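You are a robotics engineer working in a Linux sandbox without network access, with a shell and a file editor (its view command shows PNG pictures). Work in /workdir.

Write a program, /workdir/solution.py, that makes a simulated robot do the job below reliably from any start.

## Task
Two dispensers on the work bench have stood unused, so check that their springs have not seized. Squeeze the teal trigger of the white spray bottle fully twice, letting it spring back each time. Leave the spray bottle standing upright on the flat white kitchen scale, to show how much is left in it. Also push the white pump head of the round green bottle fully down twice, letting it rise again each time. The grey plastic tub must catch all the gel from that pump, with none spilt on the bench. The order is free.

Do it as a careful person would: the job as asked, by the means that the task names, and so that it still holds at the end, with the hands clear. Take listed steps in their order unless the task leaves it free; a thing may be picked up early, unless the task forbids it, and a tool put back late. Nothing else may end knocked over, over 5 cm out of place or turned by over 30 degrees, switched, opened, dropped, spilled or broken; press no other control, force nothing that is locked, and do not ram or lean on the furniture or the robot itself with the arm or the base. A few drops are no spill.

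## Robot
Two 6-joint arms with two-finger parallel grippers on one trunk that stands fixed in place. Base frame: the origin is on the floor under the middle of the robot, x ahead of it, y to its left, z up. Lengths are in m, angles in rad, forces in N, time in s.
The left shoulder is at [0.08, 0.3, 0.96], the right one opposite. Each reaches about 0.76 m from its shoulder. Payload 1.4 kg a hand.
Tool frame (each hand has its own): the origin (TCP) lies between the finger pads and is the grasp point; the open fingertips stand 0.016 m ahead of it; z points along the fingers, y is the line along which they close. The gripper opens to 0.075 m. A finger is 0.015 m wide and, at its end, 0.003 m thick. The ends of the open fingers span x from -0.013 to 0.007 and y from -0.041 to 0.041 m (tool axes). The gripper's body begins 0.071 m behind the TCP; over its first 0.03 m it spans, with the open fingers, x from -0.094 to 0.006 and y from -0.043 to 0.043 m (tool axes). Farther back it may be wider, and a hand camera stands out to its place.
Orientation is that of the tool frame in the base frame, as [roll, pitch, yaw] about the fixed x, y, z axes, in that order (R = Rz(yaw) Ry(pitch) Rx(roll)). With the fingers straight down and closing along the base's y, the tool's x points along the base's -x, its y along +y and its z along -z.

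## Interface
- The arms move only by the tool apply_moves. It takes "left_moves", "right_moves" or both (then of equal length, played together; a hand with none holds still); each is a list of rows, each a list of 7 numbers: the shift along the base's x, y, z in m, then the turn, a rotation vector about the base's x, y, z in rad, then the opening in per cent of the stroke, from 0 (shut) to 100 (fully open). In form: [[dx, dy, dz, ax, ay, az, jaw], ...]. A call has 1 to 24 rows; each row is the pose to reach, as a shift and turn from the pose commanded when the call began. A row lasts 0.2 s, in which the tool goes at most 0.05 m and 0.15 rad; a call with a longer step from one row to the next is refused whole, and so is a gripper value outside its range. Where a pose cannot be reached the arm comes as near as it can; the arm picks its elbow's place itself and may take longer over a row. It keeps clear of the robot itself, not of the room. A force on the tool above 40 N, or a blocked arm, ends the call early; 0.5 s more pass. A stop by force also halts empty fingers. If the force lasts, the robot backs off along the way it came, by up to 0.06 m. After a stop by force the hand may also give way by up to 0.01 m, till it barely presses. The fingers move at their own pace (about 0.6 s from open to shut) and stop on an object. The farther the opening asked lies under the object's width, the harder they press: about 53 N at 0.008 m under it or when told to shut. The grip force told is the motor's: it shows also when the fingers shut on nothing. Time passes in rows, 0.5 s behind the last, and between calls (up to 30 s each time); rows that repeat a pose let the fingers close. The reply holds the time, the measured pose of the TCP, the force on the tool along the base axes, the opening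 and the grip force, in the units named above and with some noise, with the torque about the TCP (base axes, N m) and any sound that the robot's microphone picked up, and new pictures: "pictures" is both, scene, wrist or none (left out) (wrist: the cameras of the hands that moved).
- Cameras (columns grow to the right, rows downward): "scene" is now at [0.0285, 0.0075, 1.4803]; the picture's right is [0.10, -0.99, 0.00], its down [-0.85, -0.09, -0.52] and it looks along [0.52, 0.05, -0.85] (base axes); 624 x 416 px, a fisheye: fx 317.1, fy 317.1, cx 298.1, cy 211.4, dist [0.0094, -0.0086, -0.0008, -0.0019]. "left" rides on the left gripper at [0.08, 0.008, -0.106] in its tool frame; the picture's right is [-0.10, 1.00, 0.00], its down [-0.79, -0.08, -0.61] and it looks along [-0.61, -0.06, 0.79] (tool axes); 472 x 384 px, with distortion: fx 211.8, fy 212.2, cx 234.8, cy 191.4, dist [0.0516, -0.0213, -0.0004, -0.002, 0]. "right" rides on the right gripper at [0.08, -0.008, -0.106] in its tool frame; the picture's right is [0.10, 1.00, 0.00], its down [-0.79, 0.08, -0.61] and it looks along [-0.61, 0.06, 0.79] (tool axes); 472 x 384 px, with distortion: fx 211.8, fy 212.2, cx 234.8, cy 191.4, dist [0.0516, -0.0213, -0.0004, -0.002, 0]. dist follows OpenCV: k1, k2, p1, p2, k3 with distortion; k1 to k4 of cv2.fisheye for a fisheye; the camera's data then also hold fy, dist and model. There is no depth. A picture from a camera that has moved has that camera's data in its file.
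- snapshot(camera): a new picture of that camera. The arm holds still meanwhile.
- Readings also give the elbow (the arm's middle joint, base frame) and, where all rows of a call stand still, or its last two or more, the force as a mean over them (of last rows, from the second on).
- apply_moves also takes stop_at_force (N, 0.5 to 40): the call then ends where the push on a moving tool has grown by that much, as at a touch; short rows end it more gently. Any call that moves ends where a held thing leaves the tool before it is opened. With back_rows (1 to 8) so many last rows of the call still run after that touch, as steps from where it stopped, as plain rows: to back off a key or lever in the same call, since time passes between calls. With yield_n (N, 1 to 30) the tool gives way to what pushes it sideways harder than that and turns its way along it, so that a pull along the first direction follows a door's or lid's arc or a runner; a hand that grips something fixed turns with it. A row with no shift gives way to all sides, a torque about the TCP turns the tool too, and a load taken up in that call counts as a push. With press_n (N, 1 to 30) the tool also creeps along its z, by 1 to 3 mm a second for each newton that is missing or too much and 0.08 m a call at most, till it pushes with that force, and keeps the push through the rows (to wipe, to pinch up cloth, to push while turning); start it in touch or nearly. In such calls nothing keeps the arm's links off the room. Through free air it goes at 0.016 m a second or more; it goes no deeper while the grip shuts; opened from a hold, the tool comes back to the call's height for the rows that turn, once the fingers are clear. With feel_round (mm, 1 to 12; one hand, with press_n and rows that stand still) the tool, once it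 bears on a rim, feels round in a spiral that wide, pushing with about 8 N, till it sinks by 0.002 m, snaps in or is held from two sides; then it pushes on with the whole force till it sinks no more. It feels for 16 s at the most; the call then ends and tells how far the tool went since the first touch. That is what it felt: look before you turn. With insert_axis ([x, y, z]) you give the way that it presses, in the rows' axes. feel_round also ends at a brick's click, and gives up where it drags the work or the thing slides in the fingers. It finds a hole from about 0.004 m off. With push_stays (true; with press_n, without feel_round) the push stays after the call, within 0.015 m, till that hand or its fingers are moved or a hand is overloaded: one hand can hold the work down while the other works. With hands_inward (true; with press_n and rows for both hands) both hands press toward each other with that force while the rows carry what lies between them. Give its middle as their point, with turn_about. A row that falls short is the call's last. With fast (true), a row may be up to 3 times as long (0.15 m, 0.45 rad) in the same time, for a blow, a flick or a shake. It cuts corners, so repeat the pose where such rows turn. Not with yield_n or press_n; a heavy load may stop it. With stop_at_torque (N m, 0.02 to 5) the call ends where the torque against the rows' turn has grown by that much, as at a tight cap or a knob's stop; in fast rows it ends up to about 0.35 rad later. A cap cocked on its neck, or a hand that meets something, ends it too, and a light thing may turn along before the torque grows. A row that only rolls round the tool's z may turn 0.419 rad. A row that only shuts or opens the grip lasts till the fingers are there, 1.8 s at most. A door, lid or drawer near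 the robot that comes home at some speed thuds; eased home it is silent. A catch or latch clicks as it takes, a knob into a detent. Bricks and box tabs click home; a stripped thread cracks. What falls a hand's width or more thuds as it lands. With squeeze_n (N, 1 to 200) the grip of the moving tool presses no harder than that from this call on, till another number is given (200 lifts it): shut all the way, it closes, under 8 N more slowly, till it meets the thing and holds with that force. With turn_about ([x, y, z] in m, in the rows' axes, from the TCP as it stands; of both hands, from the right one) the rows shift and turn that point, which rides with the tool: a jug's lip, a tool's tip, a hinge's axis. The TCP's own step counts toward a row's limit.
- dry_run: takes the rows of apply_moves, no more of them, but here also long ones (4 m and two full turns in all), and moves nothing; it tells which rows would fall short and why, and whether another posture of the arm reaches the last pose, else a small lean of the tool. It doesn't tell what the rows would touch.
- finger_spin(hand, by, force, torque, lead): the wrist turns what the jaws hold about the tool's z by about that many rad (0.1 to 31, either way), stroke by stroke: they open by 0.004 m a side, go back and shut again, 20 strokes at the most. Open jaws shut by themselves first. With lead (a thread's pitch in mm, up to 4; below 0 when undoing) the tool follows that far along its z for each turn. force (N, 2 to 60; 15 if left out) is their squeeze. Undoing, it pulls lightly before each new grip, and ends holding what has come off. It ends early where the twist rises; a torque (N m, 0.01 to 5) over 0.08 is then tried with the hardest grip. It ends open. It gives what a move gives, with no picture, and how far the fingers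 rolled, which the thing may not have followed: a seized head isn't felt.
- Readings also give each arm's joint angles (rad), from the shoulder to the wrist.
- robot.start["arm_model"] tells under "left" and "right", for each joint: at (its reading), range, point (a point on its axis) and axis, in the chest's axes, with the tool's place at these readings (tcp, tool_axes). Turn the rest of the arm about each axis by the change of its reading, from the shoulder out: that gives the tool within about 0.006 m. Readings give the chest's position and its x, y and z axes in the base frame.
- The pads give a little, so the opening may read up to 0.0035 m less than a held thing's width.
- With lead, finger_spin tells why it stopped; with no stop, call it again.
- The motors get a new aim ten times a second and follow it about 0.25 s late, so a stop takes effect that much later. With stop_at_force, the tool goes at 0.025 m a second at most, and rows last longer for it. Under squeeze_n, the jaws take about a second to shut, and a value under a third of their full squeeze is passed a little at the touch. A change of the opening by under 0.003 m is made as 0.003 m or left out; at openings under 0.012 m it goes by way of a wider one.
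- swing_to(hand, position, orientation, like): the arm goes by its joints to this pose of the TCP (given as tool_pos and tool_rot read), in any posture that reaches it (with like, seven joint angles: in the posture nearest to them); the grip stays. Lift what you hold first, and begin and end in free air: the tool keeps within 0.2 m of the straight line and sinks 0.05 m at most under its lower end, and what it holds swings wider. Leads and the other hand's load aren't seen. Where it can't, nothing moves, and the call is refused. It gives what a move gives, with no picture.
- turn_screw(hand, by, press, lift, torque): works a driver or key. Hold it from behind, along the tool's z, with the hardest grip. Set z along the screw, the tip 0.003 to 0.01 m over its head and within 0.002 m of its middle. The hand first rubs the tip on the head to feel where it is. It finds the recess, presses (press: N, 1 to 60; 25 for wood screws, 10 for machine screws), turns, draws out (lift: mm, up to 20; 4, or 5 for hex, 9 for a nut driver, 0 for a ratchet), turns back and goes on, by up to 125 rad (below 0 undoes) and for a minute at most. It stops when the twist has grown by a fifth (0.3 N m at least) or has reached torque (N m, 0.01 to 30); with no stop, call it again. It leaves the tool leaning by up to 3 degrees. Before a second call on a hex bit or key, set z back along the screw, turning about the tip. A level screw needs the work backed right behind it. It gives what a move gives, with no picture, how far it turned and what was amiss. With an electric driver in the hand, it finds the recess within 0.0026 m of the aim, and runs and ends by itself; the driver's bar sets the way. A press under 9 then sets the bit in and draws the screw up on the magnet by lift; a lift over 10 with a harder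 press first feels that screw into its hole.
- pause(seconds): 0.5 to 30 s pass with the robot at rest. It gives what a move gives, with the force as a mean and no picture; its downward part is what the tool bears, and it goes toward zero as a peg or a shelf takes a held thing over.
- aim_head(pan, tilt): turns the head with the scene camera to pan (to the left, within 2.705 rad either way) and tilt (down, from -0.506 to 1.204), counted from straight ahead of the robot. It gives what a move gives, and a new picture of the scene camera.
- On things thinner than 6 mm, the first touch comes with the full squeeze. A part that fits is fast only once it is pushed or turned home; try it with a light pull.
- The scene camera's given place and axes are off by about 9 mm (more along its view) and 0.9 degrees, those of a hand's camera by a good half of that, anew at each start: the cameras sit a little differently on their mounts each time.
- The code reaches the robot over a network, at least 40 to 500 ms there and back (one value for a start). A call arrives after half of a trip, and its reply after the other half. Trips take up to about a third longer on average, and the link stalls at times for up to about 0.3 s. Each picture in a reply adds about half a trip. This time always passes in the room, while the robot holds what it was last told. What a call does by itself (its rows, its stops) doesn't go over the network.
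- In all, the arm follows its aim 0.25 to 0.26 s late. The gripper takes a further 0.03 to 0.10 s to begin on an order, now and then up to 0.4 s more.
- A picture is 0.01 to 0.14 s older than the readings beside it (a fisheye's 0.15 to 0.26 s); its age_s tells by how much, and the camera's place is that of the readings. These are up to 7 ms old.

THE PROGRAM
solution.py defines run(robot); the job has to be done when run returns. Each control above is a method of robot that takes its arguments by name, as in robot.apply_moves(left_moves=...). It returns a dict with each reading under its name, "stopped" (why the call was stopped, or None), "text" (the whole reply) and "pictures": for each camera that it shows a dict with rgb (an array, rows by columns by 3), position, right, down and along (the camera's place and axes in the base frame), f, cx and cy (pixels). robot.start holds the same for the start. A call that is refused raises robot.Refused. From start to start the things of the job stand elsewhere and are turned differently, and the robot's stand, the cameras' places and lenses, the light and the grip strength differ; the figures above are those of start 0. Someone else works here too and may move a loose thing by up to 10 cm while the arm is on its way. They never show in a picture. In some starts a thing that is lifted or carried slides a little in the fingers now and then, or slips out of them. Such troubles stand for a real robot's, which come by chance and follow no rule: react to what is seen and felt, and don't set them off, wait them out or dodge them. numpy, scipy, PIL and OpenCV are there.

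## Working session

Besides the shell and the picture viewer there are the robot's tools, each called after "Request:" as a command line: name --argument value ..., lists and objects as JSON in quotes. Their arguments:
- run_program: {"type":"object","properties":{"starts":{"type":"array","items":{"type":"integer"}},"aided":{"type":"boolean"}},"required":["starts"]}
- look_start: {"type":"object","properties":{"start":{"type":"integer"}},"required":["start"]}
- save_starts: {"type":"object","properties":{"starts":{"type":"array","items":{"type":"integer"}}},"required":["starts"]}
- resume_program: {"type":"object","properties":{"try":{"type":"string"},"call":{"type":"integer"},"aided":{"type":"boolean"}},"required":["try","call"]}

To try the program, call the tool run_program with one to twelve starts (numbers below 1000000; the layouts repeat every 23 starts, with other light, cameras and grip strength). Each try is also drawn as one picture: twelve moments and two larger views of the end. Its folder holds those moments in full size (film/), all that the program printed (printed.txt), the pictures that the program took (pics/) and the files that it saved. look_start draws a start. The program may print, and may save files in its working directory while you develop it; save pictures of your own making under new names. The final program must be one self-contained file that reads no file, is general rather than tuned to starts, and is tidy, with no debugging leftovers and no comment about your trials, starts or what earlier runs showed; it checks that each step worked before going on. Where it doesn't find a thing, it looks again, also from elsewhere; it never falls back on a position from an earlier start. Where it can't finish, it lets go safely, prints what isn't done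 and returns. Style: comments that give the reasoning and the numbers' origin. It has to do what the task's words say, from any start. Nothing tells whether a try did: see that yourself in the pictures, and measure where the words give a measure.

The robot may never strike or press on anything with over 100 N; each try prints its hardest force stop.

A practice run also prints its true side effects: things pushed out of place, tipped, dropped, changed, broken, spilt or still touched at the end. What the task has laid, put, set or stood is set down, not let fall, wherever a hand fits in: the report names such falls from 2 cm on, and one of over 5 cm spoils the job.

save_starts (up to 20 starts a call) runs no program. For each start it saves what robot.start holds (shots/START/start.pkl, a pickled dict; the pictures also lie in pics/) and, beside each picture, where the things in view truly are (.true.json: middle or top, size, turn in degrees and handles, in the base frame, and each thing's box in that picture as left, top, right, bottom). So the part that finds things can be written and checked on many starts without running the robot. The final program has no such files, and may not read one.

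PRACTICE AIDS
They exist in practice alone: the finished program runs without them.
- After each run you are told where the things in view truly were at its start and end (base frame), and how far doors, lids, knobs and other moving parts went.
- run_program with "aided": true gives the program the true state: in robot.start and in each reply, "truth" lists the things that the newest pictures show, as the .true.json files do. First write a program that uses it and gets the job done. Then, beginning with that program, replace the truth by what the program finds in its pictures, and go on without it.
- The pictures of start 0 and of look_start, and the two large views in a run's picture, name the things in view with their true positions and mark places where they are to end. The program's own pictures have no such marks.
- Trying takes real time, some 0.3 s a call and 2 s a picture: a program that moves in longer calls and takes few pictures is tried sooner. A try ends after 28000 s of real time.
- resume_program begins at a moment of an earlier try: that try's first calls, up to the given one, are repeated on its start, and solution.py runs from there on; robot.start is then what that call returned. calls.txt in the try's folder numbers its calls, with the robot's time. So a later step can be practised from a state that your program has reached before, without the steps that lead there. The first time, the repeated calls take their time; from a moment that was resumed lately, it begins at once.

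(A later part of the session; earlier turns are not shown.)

Request:
run_program --starts '[24,25,26,27,28,29]' --aided true

```text
start 24: the program ran to its end; ended at 150 s after 111 calls; force stops 0; side effects: none; picture: runs/022_start24/film.png
truly, at the start (base frame, m): spray bottle middle [0.511, 0.033, 0.995], turned 171.0 degrees; kitchen scale pan top [0.598, 0.26, 0.878], turned -90.0 degrees; stain gel pump middle [0.642, -0.15, 1.038], slid to -0.0 (shut 0.0, open 0.013); kitchen scale middle [0.58, 0.26, 0.869], turned -90.0 degrees; drip tub middle [0.62, -0.2, 0.91], turned 90.0 degrees; stain gel pump bottle middle [0.62, -0.15, 0.934], turned 90.0 degrees; sponge middle [0.75, 0.32, 0.876]; soap end middle [0.78, 0.13, 0.867], turned 60.0 degrees; face cloth middle [0.58, 0.679, 0.863], its own corners [[0.671, 0.572, 0.863], [0.688, 0.768, 0.863], [0.492, 0.783, 0.863], [0.472, 0.59, 0.864]], 100% lying open
truly, at the end (base frame, m): spray bottle trigger middle [0.611, 0.225, 1.103], turned to -0.0 degrees (shut 0.0, open 20.0); spray bottle middle [0.591, 0.255, 1.013], turned 123.0 degrees; stain gel pump middle [0.641, -0.15, 1.038], slid to -0.0 (shut 0.0, open 0.013); kitchen scale middle [0.58, 0.26, 0.869], turned -90.0 degrees; drip tub middle [0.62, -0.2, 0.91], turned 90.0 degrees; stain gel pump bottle middle [0.62, -0.15, 0.934], turned 90.0 degrees
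truly, parts that move: stain gel pump slides from 0 (shut) to 13 (open) mm: -0 at the start, -0 to 13 on the way, -0 at the end; kitchen scale tare button slides from 0 (shut) to 2 (open) mm: -0 at the start, -0 to -0 on the way, -0 at the end; bobble remover switch turns from 0 (shut) to 50 (open) degrees: -0 at the start, -0 to -0 on the way, -0 at the end; spray bottle trigger turns from 0 (shut) to 20 (open) degrees: -0 at the start, -0 to 20 on the way, -0 at the end
done

start 25: the program ran to its end; ended at 128 s after 102 calls; force stops 0; side effects: none; picture: runs/022_start25/film.png
truly, at the start (base frame, m): spray bottle trigger middle [0.6, 0.067, 1.085], turned to -0.0 degrees (shut 0.0, open 20.0); spray bottle middle [0.582, 0.099, 0.995], turned 119.0 degrees; kitchen scale pan top [0.498, 0.26, 0.878], turned -90.0 degrees; stain gel pump middle [0.542, -0.15, 1.038], slid to -0.0 (shut 0.0, open 0.013); drip tub middle [0.52, -0.2, 0.91], turned 90.0 degrees; kitchen scale middle [0.48, 0.26, 0.869], turned -90.0 degrees; stain gel pump bottle middle [0.52, -0.15, 0.934], turned 90.0 degrees; sponge middle [0.65, 0.32, 0.876]; rubber stamp middle [0.67, -0.56, 0.899], turned -90.0 degrees; button blank middle [0.795, -0.436, 0.868], turned 90.0 degrees; face cloth middle [0.48, 0.679, 0.863], its own corners [[0.571, 0.572, 0.863], [0.588, 0.768, 0.863], [0.392, 0.783, 0.863], [0.372, 0.59, 0.864]], 100% lying open; button blank dish middle [0.81, -0.44, 0.867], turned -90.0 degrees; knitted wool mat middle [0.828, -0.228, 0.863], its own corners [[0.919, -0.325, 0.863], [0.911, -0.128, 0.863], [0.742, -0.133, 0.863], [0.75, -0.33, 0.863]], 100% lying open
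truly, at the end (base frame, m): spray bottle trigger middle [0.516, 0.225, 1.103], turned to -0.0 degrees (shut 0.0, open 20.0); spray bottle middle [0.495, 0.255, 1.013], turned 125.0 degrees; stain gel pump middle [0.542, -0.15, 1.038], slid to -0.0 (shut 0.0, open 0.013); kitchen scale middle [0.48, 0.26, 0.869], turned -90.0 degrees; stain gel pump bottle middle [0.52, -0.15, 0.934], turned 90.0 degrees; drip tub middle [0.52, -0.2, 0.91], turned 90.0 degrees; sponge middle [0.65, 0.32, 0.876]; docket pad middle [0.67, -0.42, 0.864], turned -90.0 degrees
truly, parts that move: spray bottle trigger turns from 0 (shut) to 20 (open) degrees: -0 at the start, -0 to 20 on the way, -0 at the end; stain gel pump slides from 0 (shut) to 13 (open) mm: -0 at the start, -0 to 13 on the way, -0 at the end; kitchen scale tare button slides from 0 (shut) to 2 (open) mm: -0 at the start, -0 to -0 on the way, -0 at the end; bobble remover switch turns from 0 (shut) to 50 (open) degrees: -0 at the start, -0 to -0 on the way, -0 at the end; soap mill pusher lid turns from 0 (shut) to 100 (open) degrees: -0 at the start, -0 to -0 on the way, -0 at the end
done

start 26: the program ran to its end; ended at 151 s after 115 calls; force stops 0; side effects: none; picture: runs/022_start26/film.png
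truly, at the start (base frame, m): spray bottle middle [0.47, 0.119, 0.995], turned 163.0 degrees; kitchen scale pan top [0.548, 0.26, 0.878], turned -90.0 degrees; stain gel pump middle [0.592, -0.15, 1.038], slid to -0.0 (shut 0.0, open 0.013); kitchen scale middle [0.53, 0.26, 0.869], turned -90.0 degrees; drip tub middle [0.57, -0.2, 0.91], turned 90.0 degrees; sponge middle [0.7, 0.32, 0.876]; stain gel pump bottle middle [0.57, -0.15, 0.934], turned 90.0 degrees; soap end middle [0.73, 0.13, 0.867], turned 60.0 degrees; face cloth middle [0.53, 0.679, 0.863], its own corners [[0.621, 0.572, 0.863], [0.638, 0.768, 0.863], [0.442, 0.783, 0.863], [0.422, 0.59, 0.864]], 100% lying open; enamel bowl middle [0.82, 0.23, 0.888], turned 90.0 degrees; docket pad middle [0.72, -0.42, 0.864], turned -90.0 degrees; soap end middle [0.76, 0.06, 0.863], turned 110.0 degrees; dosing cup middle [0.82, 0.4, 0.898], turned -90.0 degrees
truly, at the end (base frame, m): spray bottle trigger middle [0.577, 0.22, 1.103], turned to -0.0 degrees (shut 0.0, open 20.0); spray bottle middle [0.553, 0.248, 1.013], turned 130.0 degrees; kitchen scale pan top [0.548, 0.26, 0.878], turned -90.0 degrees; stain gel pump middle [0.592, -0.15, 1.038], slid to -0.0 (shut 0.0, open 0.013); kitchen scale middle [0.53, 0.26, 0.869], turned -90.0 degrees; stain gel pump bottle middle [0.57, -0.15, 0.934], turned 90.0 degrees; drip tub middle [0.57, -0.2, 0.91], turned 90.0 degrees; sponge middle [0.7, 0.32, 0.876]
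truly, parts that move: stain gel pump slides from 0 (shut) to 13 (open) mm: -0 at the start, -0 to 13 on the way, -0 at the end; spray bottle trigger turns from 0 (shut) to 20 (open) degrees: -0 at the start, -0 to 20 on the way, -0 at the end; kitchen scale tare button slides from 0 (shut) to 2 (open) mm: -0 at the start, -0 to -0 on the way, -0 at the end; bobble remover switch turns from 0 (shut) to 50 (open) degrees: -0 at the start, -0 to -0 on the way, -0 at the end
done

start 27: the program ran to its end; ended at 169 s after 106 calls; force stops 0; side effects: none; picture: runs/022_start27/film.png
truly, at the start (base frame, m): spray bottle trigger middle [0.552, 0.019, 1.085], turned to -0.0 degrees (shut 0.0, open 20.0); spray bottle middle [0.532, 0.05, 0.995], turned 123.0 degrees; kitchen scale pan top [0.598, 0.21, 0.878], turned -90.0 degrees; stain gel pump middle [0.642, -0.2, 1.038], slid to -0.0 (shut 0.0, open 0.013); kitchen scale tare button middle [0.494, 0.155, 0.879], slid to -0.0 (shut 0.0, open 0.002); kitchen scale middle [0.58, 0.21, 0.869], turned -90.0 degrees; drip tub middle [0.62, -0.25, 0.91], turned 90.0 degrees; stain gel pump bottle middle [0.62, -0.2, 0.934], turned 90.0 degrees; sponge middle [0.75, 0.27, 0.876]; face cloth middle [0.58, 0.629, 0.863], its own corners [[0.671, 0.522, 0.863], [0.688, 0.718, 0.863], [0.492, 0.733, 0.863], [0.472, 0.54, 0.864]], 100% lying open; soap end middle [0.78, 0.08, 0.867], turned 60.0 degrees
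truly, at the end (base frame, m): spray bottle trigger middle [0.61, 0.171, 1.103], turned to -0.0 degrees (shut 0.0, open 20.0); spray bottle middle [0.596, 0.205, 1.013], turned 112.0 degrees; kitchen scale pan top [0.598, 0.21, 0.878], turned -90.0 degrees; stain gel pump middle [0.642, -0.2, 1.038], slid to -0.0 (shut 0.0, open 0.013); kitchen scale middle [0.58, 0.21, 0.869], turned -90.0 degrees; stain gel pump bottle middle [0.62, -0.2, 0.934], turned 90.0 degrees; drip tub middle [0.62, -0.25, 0.91], turned 90.0 degrees
truly, parts that move: spray bottle trigger turns from 0 (shut) to 20 (open) degrees: -0 at the start, -0 to 20 on the way, -0 at the end; stain gel pump slides from 0 (shut) to 13 (open) mm: -0 at the start, -0 to 13 on the way, -0 at the end; kitchen scale tare button slides from 0 (shut) to 2 (open) mm: -0 at the start, -0 to -0 on the way, -0 at the end; bobble remover switch turns from 0 (shut) to 50 (open) degrees: -0 at the start, -0 to -0 on the way, -0 at the end
done

start 28: the program ran to its end; ended at 160 s after 112 calls; force stops 0; side effects: none; picture: runs/022_start28/film.png
truly, at the start (base frame, m): spray bottle trigger middle [0.451, -0.029, 1.085], turned to -0.0 degrees (shut 0.0, open 20.0); spray bottle middle [0.448, 0.008, 0.995], turned 95.0 degrees; kitchen scale pan top [0.548, 0.21, 0.878], turned -90.0 degrees; stain gel pump middle [0.592, -0.2, 1.038], slid to -0.0 (shut 0.0, open 0.013); kitchen scale tare button middle [0.444, 0.155, 0.879], slid to -0.0 (shut 0.0, open 0.002); kitchen scale middle [0.53, 0.21, 0.869], turned -90.0 degrees; drip tub middle [0.57, -0.25, 0.91], turned 90.0 degrees; stain gel pump bottle middle [0.57, -0.2, 0.934], turned 90.0 degrees; sponge middle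 [0.7, 0.27, 0.876]; face cloth middle [0.53, 0.629, 0.863], its own corners [[0.621, 0.522, 0.863], [0.638, 0.718, 0.863], [0.442, 0.733, 0.863], [0.422, 0.54, 0.864]], 100% lying open; soap end middle [0.73, 0.08, 0.867], turned 60.0 degrees; dosing cup middle [0.82, 0.35, 0.898], turned -90.0 degrees; enamel bowl middle [0.82, 0.18, 0.888], turned 90.0 degrees; stirring paddle middle [0.72, 0.6, 0.865], turned 110.0 degrees; docket pad middle [0.72, -0.47, 0.864], turned -90.0 degrees
truly, at the end (base frame, m): spray bottle trigger middle [0.565, 0.177, 1.103], turned to -0.0 degrees (shut 0.0, open 20.0); spray bottle middle [0.547, 0.208, 1.013], turned 121.0 degrees; kitchen scale pan top [0.548, 0.21, 0.878], turned -90.0 degrees; stain gel pump middle [0.592, -0.2, 1.038], slid to -0.0 (shut 0.0, open 0.013); kitchen scale middle [0.53, 0.21, 0.869], turned -90.0 degrees; stain gel pump bottle middle [0.57, -0.2, 0.934], turned 90.0 degrees; drip tub middle [0.57, -0.25, 0.91], turned 90.0 degrees; sponge middle [0.7, 0.27, 0.876]; face cloth middle [0.53, 0.629, 0.863], its own corners [[0.621, 0.522, 0.863], [0.638, 0.718, 0.863], [0.442, 0.733, 0.863], [0.422, 0.54, 0.864]], 100% lying open
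truly, parts that move: spray bottle trigger turns from 0 (shut) to 20 (open) degrees: -0 at the start, -0 to 20 on the way, -0 at the end; stain gel pump slides from 0 (shut) to 13 (open) mm: -0 at the start, -0 to 13 on the way, -0 at the end; kitchen scale tare button slides from 0 (shut) to 2 (open) mm: -0 at the start, -0 to -0 on the way, -0 at the end; bobble remover switch turns from 0 (shut) to 50 (open) degrees: -0 at the start, -0 to -0 on the way, -0 at the end
done

start 29: the program ran to its end; ended at 290 s after 186 calls; force stops 0; side effects: none; picture: runs/022_start29/film.png
truly, at the start (base frame, m): spray bottle trigger middle [0.55, 0.01, 1.085], turned to -0.0 degrees (shut 0.0, open 20.0); spray bottle middle [0.563, 0.045, 0.995], turned 69.0 degrees; kitchen scale pan top [0.548, 0.26, 0.878], turned -90.0 degrees; stain gel pump middle [0.592, -0.15, 1.038], slid to -0.0 (shut 0.0, open 0.013); kitchen scale tare button middle [0.444, 0.205, 0.879], slid to -0.0 (shut 0.0, open 0.002); kitchen scale middle [0.53, 0.26, 0.869], turned -90.0 degrees; drip tub middle [0.57, -0.2, 0.91], turned 90.0 degrees; sponge middle [0.7, 0.32, 0.876]; stain gel pump bottle middle [0.57, -0.15, 0.934], turned 90.0 degrees; soap end middle [0.73, 0.13, 0.867], turned 60.0 degrees; face cloth middle [0.53, 0.679, 0.863], its own corners [[0.621, 0.572, 0.863], [0.638, 0.768, 0.863], [0.442, 0.783, 0.863], [0.422, 0.59, 0.864]], 100% lying open; enamel bowl middle [0.82, 0.23, 0.888], turned 90.0 degrees; docket pad middle [0.72, -0.42, 0.864], turned -90.0 degrees; dosing cup middle [0.82, 0.4, 0.898], turned -90.0 degrees
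truly, at the end (base frame, m): spray bottle trigger middle [0.518, 0.238, 1.103], turned to -0.0 degrees (shut 0.0, open 20.0); spray bottle middle [0.547, 0.26, 1.013], turned 37.0 degrees; stain gel pump middle [0.592, -0.15, 1.038], slid to -0.0 (shut 0.0, open 0.013); kitchen scale middle [0.53, 0.26, 0.869], turned -90.0 degrees; stain gel pump bottle middle [0.57, -0.15, 0.934], turned 90.0 degrees; drip tub middle [0.57, -0.2, 0.91], turned 90.0 degrees; sponge middle [0.7, 0.32, 0.876]
truly, parts that move: spray bottle trigger turns from 0 (shut) to 20 (open) degrees: -0 at the start, -0 to 20 on the way, -0 at the end; stain gel pump slides from 0 (shut) to 13 (open) mm: -0 at the start, -0 to 13 on the way, -0 at the end; kitchen scale tare button slides from 0 (shut) to 2 (open) mm: -0 at the start, -0 to -0 on the way, -0 at the end; bobble remover switch turns from 0 (shut) to 50 (open) degrees: -0 at the start, -0 to -0 on the way, -0 at the end
done
```

```bash
cd /workdir; python sum.py 022
```

```text
022_start24 calls 111 low {'pump': 0.84, 'spray': 0.42} | done
  pump 0.92/0.95@125 0.94/1.00@153 0.97/1.00@159 0.96/1.00@162 | 0.91/0.95@125 0.95/1.00@152 1.03/1.00@161 |
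   [ -89 -228 -23 ] in(0,-9) gap30.9 L8.0/w-0.109 [ -88 -227 16 ] L7.6/w-0.093 [ 4 -3 16 ] [-1 -7 -1 ] in(90,37) gap51.3 click gap51.3 click [-4 -0 -2 ]
022_start25 calls 102 low {'pump': 0.84, 'spray': 0.5} | done
  pump 1.00/1.00@134 | 0.99/1.00@131 |
   [ 77 -159 -14 ] in(0,-62) gap30.4 L9.2/w-0.086 [ 72 -160 14 ] L8.8/w-0.115 [ 7 -4 14 ] L8.7/w-0.088 [ 0 -2 15 ] [-4 -3 2 ] in(90,38) gap51.6 click gap48.4 click [-4 -3 1 ]
022_start26 calls 115 low {'pump': 0.88, 'spray': 0.45} | done
  pump 0.97/1.00@138 0.95/1.00@152 | 0.96/1.00@137 0.94/1.00@150 |
   [ -83 -143 -19 ] in(0,-16) gap31.2 L8.7/w-0.109 [ -87 -149 17 ] L1.0/w-0.007 [ -1 -16 9 ] L2.8/w-0.053 [ 6 -5 6 ] [ 5 -7 -1 ] in(90,42) gap49.2 click gap48.3 click [ 6 -8 -1 ]
022_start27 calls 106 low {'pump': 0.86, 'spray': 0.43} | done
  pump 0.98/1.00@139 0.96/1.00@153 | 0.97/1.00@138 0.96/1.00@157 |
   [ -68 -157 -19 ] in(0,-55) gap30.4 L8.2/w-0.114 [ -73 -156 18 ] L7.4/w-0.108 [ 1 -0 18 ] [-5 -4 3 ] in(90,29) gap46.5 click gap52.5 click [-3 -2 2 ]
022_start28 calls 112 low {'pump': 0.75, 'spray': 0.54} | done
  pump 0.97/1.00@135 0.95/1.00@149 | 0.96/1.00@135 0.94/1.00@149 |
   [-101 -201 -21 ] in(0,-84) gap30.0 L9.1/w-0.104 [-106 -200 13 ] L8.4/w-0.102 [-1 11 18 ] L7.9/w-0.118 [ 2 -1 17 ] [ 0 -2 0 ] in(90,31) gap48.2 click gap51.8 click [ 1 3 -2 ]
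022_start29 calls 186 low {'pump': 0.86, 'spray': 0.53} | done
  pump 0.93/0.98@133 0.94/1.00@153 1.00/1.00@153 | 0.88/0.93@135 0.95/1.00@151 0.94/1.00@158 |
   [ 14 -214 -18 ] in(90,-21) gap30.8 L8.7/w-0.099 [ 6 -197 22 ] L8.6/w-0.107 [ 0 -6 20 ] [-10 -11 8 ] in(90,-57) gap44.8 click gap45.2 click [ 2 -27 -9 ] in(90,-21) gap30.2 L8.0/w-0.107 [ 7 -21 16 ] L7.6/w-0.111 [-0 0 16 ] [-27 -12 1 ] in(94,-52) gap30.8 L8.4/w-0.108 [-29 -13 20 ] L7.8/w-0.097 [-0 1 20 ] [-10 -4 9 ]
```

```bash
cd /workdir; sed -e 's/  */ /g' runs/022_start26/trace.txt | awk '/closed in: angle 0/{p=1} p{print} /set down/{exit}' | cut -c1-170; sed -e 's/  */ /g' runs/022_start29/trace.txt | awk '/closed in/{p=1} p{print}' | grep -v "^ scale" | head -75 | cut -c1-170
```

```text
 57 71.8 closed in: angle 0 heading -16 joints [-0.47 -0.1 2.45 -0.75 0.17 -0. ]
 58 74.8 jaw 0 gap 31.2 
 59 79.7 carried [0. 0. 0.] load 0.0 lag [ 0.007 0.009 -0.01 0.004 -0.004 0.021] q [-0.06 0.18 2.14 -0.68 -1.19 0.05] z 1.045 gap 30.9
 62 83.4 carried [0. 0. 0.038] load 8.7 lag [ 0.003 -0.049 -0.048 -0.109 -0.016 0.001] q [-0.06 0.12 2.05 -0.53 -1.19 0.05] z 1.081 gap 30.9
 63 83.4 scene [0.96 0.97] 
 spray true [0.467 0.112 1.109] yaw -71 tilt 1 | off [ 6 1 6 4 -14 0] trav 0.00/-0.00 
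 scale true [0.53 0.26 0.878] yaw 0 tilt 0 | off [ 10 0 4 15 -8 -12] trav 0.00/0.00
 63 83.4 foot on pan [ -87. -149. 17.] lean [-6. 11.]
 66 88.8 carried [ 0.083 0.15 -0. ] load 1.0 lag [ 0. 0.014 0.001 -0.007 0.015 0.016] q [ 0.26 0.27 1.82 -0.52 -1.2 0.06] z 1.101 gap 31.8
 67 88.8 scene [0.88 1. ] 
 spray true [0.557 0.248 1.094] yaw -50 tilt 3 | off [ -5 -1 14 2 -18 -19] trav 0.00/-0.00 
 scale true [0.53 0.26 0.878] yaw 0 tilt 0 | off [ 9 -1 6 8 -6 -17] trav 0.00/0.00
 67 88.8 foot on pan [ -1. -16. 9.] lean [-12. -2.]
 70 92.2 carried [0.001 0.013 0.007] load 2.8 lag [ 0.011 -0.025 -0.017 -0.053 0.021 0.017] q [ 0.28 0.27 1.79 -0.44 -1.2 0.09] z 1.103 gap 31.8
 71 92.2 scene [0.91 0.99] 
 spray true [0.56 0.258 1.094] yaw -49 tilt 4 | off [ -2 3 11 43 -35 -21] trav 0.00/-0.00 
 scale true [0.53 0.26 0.878] yaw 0 tilt 0 | off [ 8 -1 6 7 -5 -19] trav 0.00/0.00
 71 92.2 foot on pan [ 6. -5. 6.] lean [-29. -1.]
 73 95.3 set down: floor 1.097 z 1.101
 73 104.8 closed in: angle 90 heading -21 joints [-0.52 0.27 2.02 -0.76 0.16 -0.05]
 74 108.2 jaw 0 gap 30.8 
 75 112.4 carried [0. 0. 0.] load 0.0 lag [-0.007 0.01 -0.016 0.008 -0.02 -0.039] q [-0.17 0.58 1.6 -0.69 -1.19 -0.11] z 1.057 gap 30.8
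 78 116.8 carried [0. 0. 0.038] load 8.7 lag [-0.002 -0.07 -0.03 -0.099 -0.002 -0.008] q [-0.17 0.54 1.5 -0.55 -1.2 -0.11] z 1.095 gap 30.8
 79 116.8 scene [0.92 0.93] 
 spray true [0.561 0.059 1.111] yaw -169 tilt 3 | off [ 4 6 3 3 34 28] trav 0.00/-0.00 
 79 116.8 foot on pan [ 6. -197. 22.] lean [30. 34.]
 81 122.0 carried [-0.012 0.203 -0. ] load 8.6 lag [ 0.003 -0.048 -0.031 -0.107 0.022 -0. ] q [ 0.24 0.3 1.91 -0.82 -1.2 -0.18] z 1.095 gap 30.8
 82 122.0 scene [0.83 0.99] 
 spray true [0.549 0.254 1.111] yaw -146 tilt 1 | off [ 5 9 1 3 1 -2] trav 0.00/-0.00 
 82 122.0 foot on pan [ 0. -6. 20.] lean [-3. 5.]
 84 126.6 set down: floor 1.075 z 1.074
 85 129.6 jaw 66 gap 49.6 
 85 129.6 == weigh returned
 89 137.6 scene [0.87 0.96] 
 spray true [0.546 0.252 1.093] yaw -147 tilt 0 | off [-3 6 7 7 6 -5] trav 0.00/-0.00 
 89 137.6 foot on pan [-10. -11. 8.] lean [2. 1.]
 92 143.3 sight spray [0.88 0.87] true [0.546 0.252 1.093] yaw -147 tilt 0 | off [ -6 0 -10 -44 45 23] trav 0.00/-0.00 tcp [ 15.3 -130.3 247.5] gap 74.8 
 94 147.4 sight spray [0.74 0.75] true [0.546 0.252 1.093] yaw -147 tilt 0 | off [ -3 1 -4 -25 51 27] trav 0.00/-0.00 tcp [ 15.8 -82. 203.8] gap 74.8 
 96 149.5 sight spray [0.77 0.77] true [0.546 0.252 1.093] yaw -147 tilt 0 | off [ -2 1 -2 -26 53 29] trav 0.00/-0.00 tcp [ 14.6 -79.7 208.6] gap 74.8 
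 99 153.5 sight spray [0.75 0.74] true [0.546 0.252 1.093] yaw -147 tilt 0 | off [ -2 2 0 -32 46 28] trav 0.00/-0.00 tcp [ 15.4 -45.9 204. ] gap 74.8 
101 155.6 sight spray [0.77 0.76] true [0.546 0.252 1.093] yaw -147 tilt 0 | off [ -2 2 0 -30 43 27] trav 0.00/-0.00 tcp [ 15.9 -45.4 204.7] gap 74.8 
103 157.6 sight spray [0.76 0.75] true [0.546 0.252 1.093] yaw -147 tilt 0 | off [ -2 2 0 -29 43 25] trav 0.00/-0.00 tcp [ 15.5 -45.6 204.9] gap 74.8 
106 161.4 sight spray [0.57 0.56] true [0.546 0.252 1.093] yaw -147 tilt 0 | off [ -3 -1 2 -25 28 18] trav 0.00/-0.00 tcp [ 11.9 -7.6 202.4] gap 74.8 
108 163.5 sight spray [0.53 0.53] true [0.546 0.252 1.093] yaw -147 tilt 0 | off [ -3 -1 3 -18 21 12] trav 0.00/-0.00 tcp [ 13.5 -5.3 204.7] gap 74.8 
108 163.5 closed in: angle 90 heading -57 joints [ 0.23 0.23 1.89 -0.46 -1.25 0.09]
109 166.6 jaw 55 gap 44.8 click
110 168.7 jaw 100 gap 74.8 
111 168.7 sight spray [0.6 0.61] true [0.544 0.24 1.093] yaw -130 tilt 0 | off [ -4 0 1 -36 23 16] trav 0.17/-0.00 tcp [ 1.2 -12.7 204.8] gap 74.8 
113 171.9 sight spray [0.59 0.62] true [0.543 0.237 1.093] yaw -123 tilt 0 | off [ -5 1 6 -12 -3 11] trav 0.00/-0.00 tcp [ 11.2 -7.3 200.1] gap 74.8 
115 174.4 sight spray [0.55 0.56] true [0.543 0.237 1.093] yaw -123 tilt 0 | off [ -7 1 7 -8 -16 4] trav 0.00/-0.00 tcp [ 13.5 -4.3 205.2] gap 74.8 
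117 176.4 sight spray [0.57 0.56] true [0.543 0.237 1.093] yaw -123 tilt 0 | off [ -7 1 7 -3 -19 1] trav 0.00/-0.00 tcp [ 14.9 -6. 205.4] gap 74.8 
118 179.6 jaw 55 gap 45.2 click
119 181.7 jaw 100 gap 75.0 
120 181.7 sight spray [0.66 0.67] true [0.54 0.227 1.093] yaw -113 tilt 0 | off [ -7 2 8 1 -17 5] trav 0.04/-0.00 tcp [ 4.2 -10.6 204. ] gap 75.0 
120 181.7 == squeeze returned
124 190.2 scene [ 0.36 -0.89 0.96] 
 spray true [0.54 0.227 1.093] yaw -113 tilt 0 | off [15 15 -9 31 4 -1] trav 0.00/-0.00 
124 190.2 foot on pan [ 2. -27. -9.] lean [-1. 4.]
126 195.1 sight spray [0.87 0.88] true [0.54 0.227 1.093] yaw -113 tilt 0 | off [ -3 2 11 -44 -7 -15] trav 0.00/-0.00 tcp [ -10.3 -111.2 205.5] gap 50.0 
128 198.2 sight spray [0.63 0.62] true [0.54 0.227 1.093] yaw -113 tilt 0 | off [ -6 1 10 -52 -14 -3] trav 0.00/-0.00 tcp [ 0.2 -71.6 197.2] gap 50.0 
131 201.8 sight spray [0.71 0.71] true [0.54 0.227 1.093] yaw -113 tilt 0 | off [ -7 4 9 5 -22 1] trav 0.00/-0.00 tcp [ -0.2 -39.2 193.5] gap 50.0 
134 205.3 sight spray [0.67 0.67] true [0.54 0.227 1.093] yaw -113 tilt 0 | off [ -8 2 9 11 -24 0] trav 0.00/-0.00 tcp [ -1.8 -40.9 189.6] gap 50.0 
136 207.8 sight spray [0.6 0.6] true [0.54 0.227 1.093] yaw -113 tilt 0 | off [ -8 0 8 17 -31 -4] trav 0.00/-0.00 tcp [ -1.7 -2.4 194.2] gap 50.0 
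139 211.0 sight spray [0.58 0.59] true [0.54 0.227 1.093] yaw -113 tilt 0 | off [ -9 1 8 20 -33 -7] trav 0.00/-0.00 tcp [ 0.9 -0.4 192.7] gap 50.0 
139 211.0 closed in: angle 90 heading -21 joints [-0.03 -0.02 2.27 -0.7 -0.35 -0.03]
140 214.2 jaw 0 gap 30.2 
141 217.1 carried [0. 0. 0.] load 0.0 lag [-0.003 0.004 -0.017 0.002 -0.017 -0.036] q [ 0.18 0.26 1.97 -0.7 -1.19 -0.03] z 1.072 gap 29.8
143 220.4 carried [0. 0. 0.028] load 8.0 lag [-0.003 -0.056 -0.048 -0.107 -0.006 -0.006] q [ 0.19 0.23 1.89 -0.59 -1.2 -0.04] z 1.099 gap 29.8
144 220.4 scene [0.81 0.96] 
 spray true [0.537 0.23 1.118] yaw -149 tilt 1 | off [22 17 -9 4 10 -5] trav 0.00/-0.00 
144 220.4 foot on pan [ 7. -21. 16.] lean [6. 0.]
146 223.5 carried [-0.007 0.022 0. ] load 7.6 lag [-0. -0.051 -0.025 -0.111 0.007 -0.007] q [ 0.24 0.2 1.94 -0.61 -1.2 -0.05] z 1.100 gap 29.8
147 223.5 scene [ 0.79 -0.62 0.96] 
 spray true [0.53 0.25 1.118] yaw -146 tilt 1 | off [22 19 -9 -4 7 -4] trav 0.00/-0.00 
147 223.5 foot on pan [-0. 0. 16.] lean [3. 4.]
149 229.8 set down: floor 1.084 z 1.073
150 232.8 jaw 66 gap 49.8 
150 232.8 == weigh returned
154 240.2 scene [0.87 0.97] 
 spray true [0.521 0.247 1.093] yaw -146 tilt 0 | off [ 6 10 0 -3 7 1] trav 0.00/-0.00 
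154 240.2 foot on pan [-27. -12. 1.] lean [1. 8.]
157 245.8 sight spray [0.84 0.86] true [0.521 0.247 1.093] yaw -146 tilt 0 | off [ -3 3 -7 -56 39 16] trav 0.00/-0.00 tcp [ 7.2 -122. 224.8] gap 49.8 
159 249.6 sight spray [0.69 0.78] true [0.521 0.247 1.093] yaw -146 tilt 0 | off [ -1 -1 0 -166 31 6] trav 0.00/-0.00 tcp [ 14.3 -77.4 191.7] gap 49.8 
161 251.6 sight spray [0.75 0.75] true [0.521 0.247 1.093] yaw -146 tilt 0 | off [ -1 -1 -1 -145 34 9] trav 0.00/-0.00 tcp [ 4.4 -75.9 199.3] gap 49.8 
163 254.8 sight spray [0.68 0.71] true [0.521 0.247 1.093] yaw -146 tilt 0 | off [ -3 1 1 -128 27 6] trav 0.00/-0.00 tcp [ 2.6 -37.2 191.2] gap 49.8 
166 258.2 sight spray [0.56 0.57] true [0.521 0.247 1.093] yaw -146 tilt 0 | off [ -4 3 0 -96 21 -2] trav 0.00/-0.00 tcp [ 2. 2.7 192.4] gap 49.8 
169 261.3 sight spray [0.56 0.56] true [0.521 0.247 1.093] yaw -146 tilt 0 | off [ -5 4 0 -84 18 -2] trav 0.00/-0.00 tcp [ 0.7 1.1 190.6] gap 49.8 
169 261.3 closed in: angle 94 heading -52 joints [ 0.24 0.21 2.02 -0.61 -1.24 0.05]
170 264.8 jaw 0 gap 30.8 
171 265.9 carried [0. 0. 0.] load 0.0 lag [ 0.001 -0.016 0.008 0.007 0.007 0.006] q [ 0.23 0.18 2.05 -0.62 -1.2 0.05] z 1.067 gap 30.8
174 270.1 carried [0. 0. 0.02] load 8.4 lag [-0.001 -0.036 -0.056 -0.108 -0.018 -0.006] q [ 0.23 0.15 2. -0.54 -1.2 0.05] z 1.087 gap 30.4
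175 270.1 scene [0.81 0.95] 
 spray true [0.52 0.247 1.11 ] yaw -143 tilt 0 | off [ 4 9 2 -14 2 -1] trav 0.00/-0.00 
175 270.1 foot on pan [-29. -13. 20.] lean [-4. 7.]
```

```bash
cd /workdir && ls && wc -l src/*.py dev/*.py && cat build.sh && cat src/0_head.py src/1_models.py
```

```text
__pycache__
build.sh
dev
m.png
pics
runs
shots
solution.py
src
start0
sum.py
tmp
tr.sh
    50 src/0_head.py
   119 src/1_models.py
   193 src/2_vision.py
   191 src/3_arm.py
   352 src/4_job.py
   116 dev/arm.py
    33 dev/base0.py
    47 dev/base1.py
    56 dev/bundle.py
    66 dev/c_body.py
    14 dev/c_flat.py
    10 dev/c_h0.py
    17 dev/c_h1.py
    22 dev/c_hand.py
    21 dev/c_pump.py
    19 dev/c_spray.py
    32 dev/cam.py
    33 dev/data.py
    77 dev/dbg.py
    21 dev/e1.py
    24 dev/e10.py
    26 dev/e11.py
    54 dev/e12.py
    18 dev/e13.py
    18 dev/e14.py
    23 dev/e15.py
    49 dev/e2.py
    23 dev/e3.py
    40 dev/e4.py
    48 dev/e5.py
    33 dev/e6.py
    26 dev/e7.py
    59 dev/e8.py
    39 dev/e9.py
    61 dev/kin.py
    34 dev/lib.py
    94 dev/lib1.py
    51 dev/models.py
     9 dev/mont.py
    17 dev/opt.py
     5 dev/setpar.py
     9 dev/t1.py
    10 dev/t_b2.py
    18 dev/t_back.py
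     9 dev/t_body.py
    16 dev/t_lag.py
    15 dev/t_search.py
    12 dev/t_stroke.py
    19 dev/t_tub.py
    14 dev/t_wrist.py
    16 dev/views.py
   194 dev/vis.py
  2572 total
cd /workdir; cat src/[0-9]_*.py > solution.py; [ "$1" = d ] && cat dev/dbg.py >> solution.py; python -m py_compile solution.py
"""Pump the gel bottle twice, stand the spray bottle on the scale and squeeze its trigger twice.

Every thing is a small solid model whose outline is fitted to the pictures. The scene camera finds
the things to about a centimetre. The arms' readings are off by as much again, so each contact is
made from the hand's own camera, which sees the thing and the fingers in the same picture.
Lengths are in m and angles in rad, except in the models, which are drawn in mm.
"""
import cv2
import numpy as np
from scipy.ndimage import gaussian_filter1d
from scipy.spatial import ConvexHull
from scipy.spatial.transform import Rotation

UP = np.array([0.0, 0.0, 1.0])
LEVEL = np.array([[0.0, 0, 1], [0, 1, 0], [-1, 0, 0]])  # tool axes: fingers ahead, camera underneath


class Setback(Exception):
    """A step did not go as it should; the hand withdraws and the things are looked for anew."""


def turn(vector):
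    return Rotation.from_rotvec(vector).as_matrix()


def turn_y(angle):
    return turn([0, angle, 0])


def turn_z(angle):
    return turn([0, 0, angle])


def rotation_vector(matrix):
    return Rotation.from_matrix(matrix).as_rotvec()


def pointing(heading, dip=0.0, roll=0.0):
    """Tool axes for fingers that point along a heading, dipped below level and rolled."""
    return turn_z(heading) @ turn_y(dip) @ LEVEL @ turn_z(roll)


def wrap(angle):
    return (angle + np.pi) % (2 * np.pi) - np.pi


def ramp(value, low, high):
    return np.clip((value - low) / (high - low), 0, 1)


# ---------------------------------------------------------------- shapes of the things

class Part:
    """A convex solid of one colour, given by points in mm."""

    def __init__(self, colour, points, moves=False):
        hull = ConvexHull(np.array(points, float) / 1000)
        self.colour, self.moves = colour, moves
        self.corners = hull.points[hull.vertices]
        self.planes = np.unique(hull.equations.round(7), axis=0)

    def entry(self, eye, rays):
        """How far along each ray it enters the solid; infinite where it misses."""
        slope = rays @ self.planes[:, :3].T
        slope[np.abs(slope) < 1e-9] = 1e-9
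        cut = -(self.planes[:, :3] @ eye + self.planes[:, 3]) / slope
        enter = np.where(slope < 0, cut, 0).max(1)
        leave = np.where(slope > 0, cut, np.inf).min(1)
        return np.where(enter < leave, enter, np.inf)


def rings(*sections, power=2.0, at=(0, 0), count=20):
    """Level ovals (height, half length[, half width]); a power over 2 makes them boxier."""
    angle = np.arange(count) * 2 * np.pi / count
    x, y = (np.sign(v) * np.abs(v) ** (2 / power) for v in (np.cos(angle), np.sin(angle)))
    return [(at[0] + s[1] * u, at[1] + s[-1] * v, s[0]) for s in sections for u, v in zip(x, y)]


def slab(half_width, *profile):
    """A side profile of (x, z) corners, drawn out to both sides."""
    return [(x, side * half_width, z) for x, z in profile for side in (-1, 1)]


def plates(radius, *sections):
    """Level rectangles (height, half length, half width) with rounded corners."""
    return [(i * (a - radius + radius * np.cos(t)), j * (b - radius + radius * np.sin(t)), height)
            for height, a, b in sections for i in (-1, 1) for j in (-1, 1) for t in np.linspace(0, np.pi / 2, 5)]


class Model:
    """Parts that make a thing. Its pose is [x, y, z of the anchor, yaw, lean about x, about y, travel].

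    The anchor lies on the upright axis, `height` above the foot. `joint` gives the moving parts' turn
    and shift for a travel, from 0 at rest to 1 at the stop.
    """

    def __init__(self, name, parts, height=0.0, joint=None):
        self.name, self.parts, self.height, self.joint = name, parts, height, joint

    def frame(self, pose):
        """Axes of the thing and the place of its foot."""
        axes = turn([pose[4], pose[5], 0]) @ turn_z(pose[3])
        return axes, pose[:3] - self.height * axes[:, 2]

    def frames(self, pose):
        axes, foot = self.frame(pose)
        twist, shift = self.joint(pose[6]) if self.joint else (np.eye(3), np.zeros(3))
        return (axes, foot), (axes @ twist, foot + axes @ shift)

    def solids(self, pose):
        frames = self.frames(pose)
        return [(part, *frames[part.moves]) for part in self.parts]

    def locate(self, pose, points, moving):
        fixed, moved = (points @ axes.T + origin for axes, origin in self.frames(pose))
        return np.where(moving[:, None], moved, fixed)


def trigger_swing(travel):
    """The trigger swings 20 degrees about a pin in the head."""
    twist, pin = turn_y(np.radians(20) * travel), np.array([0.032, 0, 0.248])
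    return twist, pin - twist @ pin


def pump_stroke(travel):
    """The pump head sinks by 13 mm."""
    return np.eye(3), -0.013 * travel * UP


def fingers(gap):
    """The two wedge-shaped fingers in the tool frame, as (x, y beyond the opening, z)."""
    tip = [(6.3, 0.5, 15.5), (6.3, 3.4, 15.5), (-4, 0.5, 15.5), (-10.3, 0.5, 10)]
    kink = [(7, 0.5, -12), (7, 7.5, -12), (-26.8, 0.5, -12)]
    root = [(7, 0.5, -52), (7, 24.2, -52), (-58, 0.5, -52)]
    return Model("fingers", [Part("black", [(x, side * (500 * gap + y), z) for x, y, z in points])
                             for side in (-1, 1) for points in (tip + kink, kink + root)])


# The sizes were measured from the things' outlines. x runs toward the nozzle or spout, and on the
# scale away from its display.
PALM = Part("palm", slab(75, (7, -60), (7, -110), (-90, -110), (-90, -60)))
SPRAY = Model("spray bottle", [
    Part("white", rings((0, 46.6, 24.5), (8, 53, 28), (86, 54.2, 28.8), (106.4, 53.1, 28.8), power=2.3)),
    Part("white", rings((106.4, 53.1, 28.8), (125, 43.3, 24.5), (145, 33.3, 19.8), power=2.3)),  # shoulder
    Part("white", rings((145, 33.3, 19.8), power=2.3) + rings((165, 22.5, 20.2), (183, 13.4, 14.5))),
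    Part("white", rings((183, 13.6), (209.5, 13.6))),  # neck
    Part("teal", rings((209.5, 15.5), (228, 15.5))),  # collar
    Part("teal", rings((228, 10), (240, 10))),
    Part("white", slab(11.5, (-39.5, 231.8), (-33.7, 226.8), (-14.5, 240), (-14.5, 269), (-19, 269), (-30.7, 262))),
    Part("white", slab(11.5, (-14.5, 240), (9.2, 240), (43.5, 250.8), (43.5, 270.3), (-14.5, 269))),
    Part("teal", slab(7.3, (43.5, 253.5), (56.8, 253.5), (56.8, 267.1), (43.5, 267.1))),  # nozzle
    Part("teal", slab(6.4, (33.5, 243), (39.9, 243), (45.7, 221), (40.6, 221)), moves=True),  # trigger
    Part("teal", slab(6.4, (40.6, 221), (45.7, 221), (43, 203), (38.8, 203)), moves=True),
], height=0.215, joint=trigger_swing)
PUMP = Model("pump bottle", [
    Part("green", rings((0, 44), (4, 47), (104.8, 47), (111, 43.8), (129.4, 15.9), count=28)),
    Part("green", rings((129.4, 15.9), (141, 15.9))),  # collar
    Part("white", rings((141, 5.2), (168.7, 5.2), count=12), moves=True),  # stem
    Part("white", rings((168.7, 16.7), (181.3, 16.7), (185, 11.6)), moves=True),  # head
    Part("white", slab(2.5, (16.7, 173.2), (16.7, 178.2), (115.5, 173.4), (115.5, 178.4)), moves=True),  # spout
    Part("white", rings((163, 2), (176, 2), at=(113, 0), count=8), moves=True),
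], height=0.140, joint=pump_stroke)
SCALE = Model("scale", [
    Part("white", plates(16, (14, 109, 84.5), (18, 109, 84.5))),
    Part("black", rings((18, 8), (19, 8), at=(-86, -55), count=12)),  # tare key: tells front from back
], height=0.018)
TUB = Model("tub", [Part("grey", plates(28, (0, 149, 169), (100, 153, 174)))], height=0.100)
```

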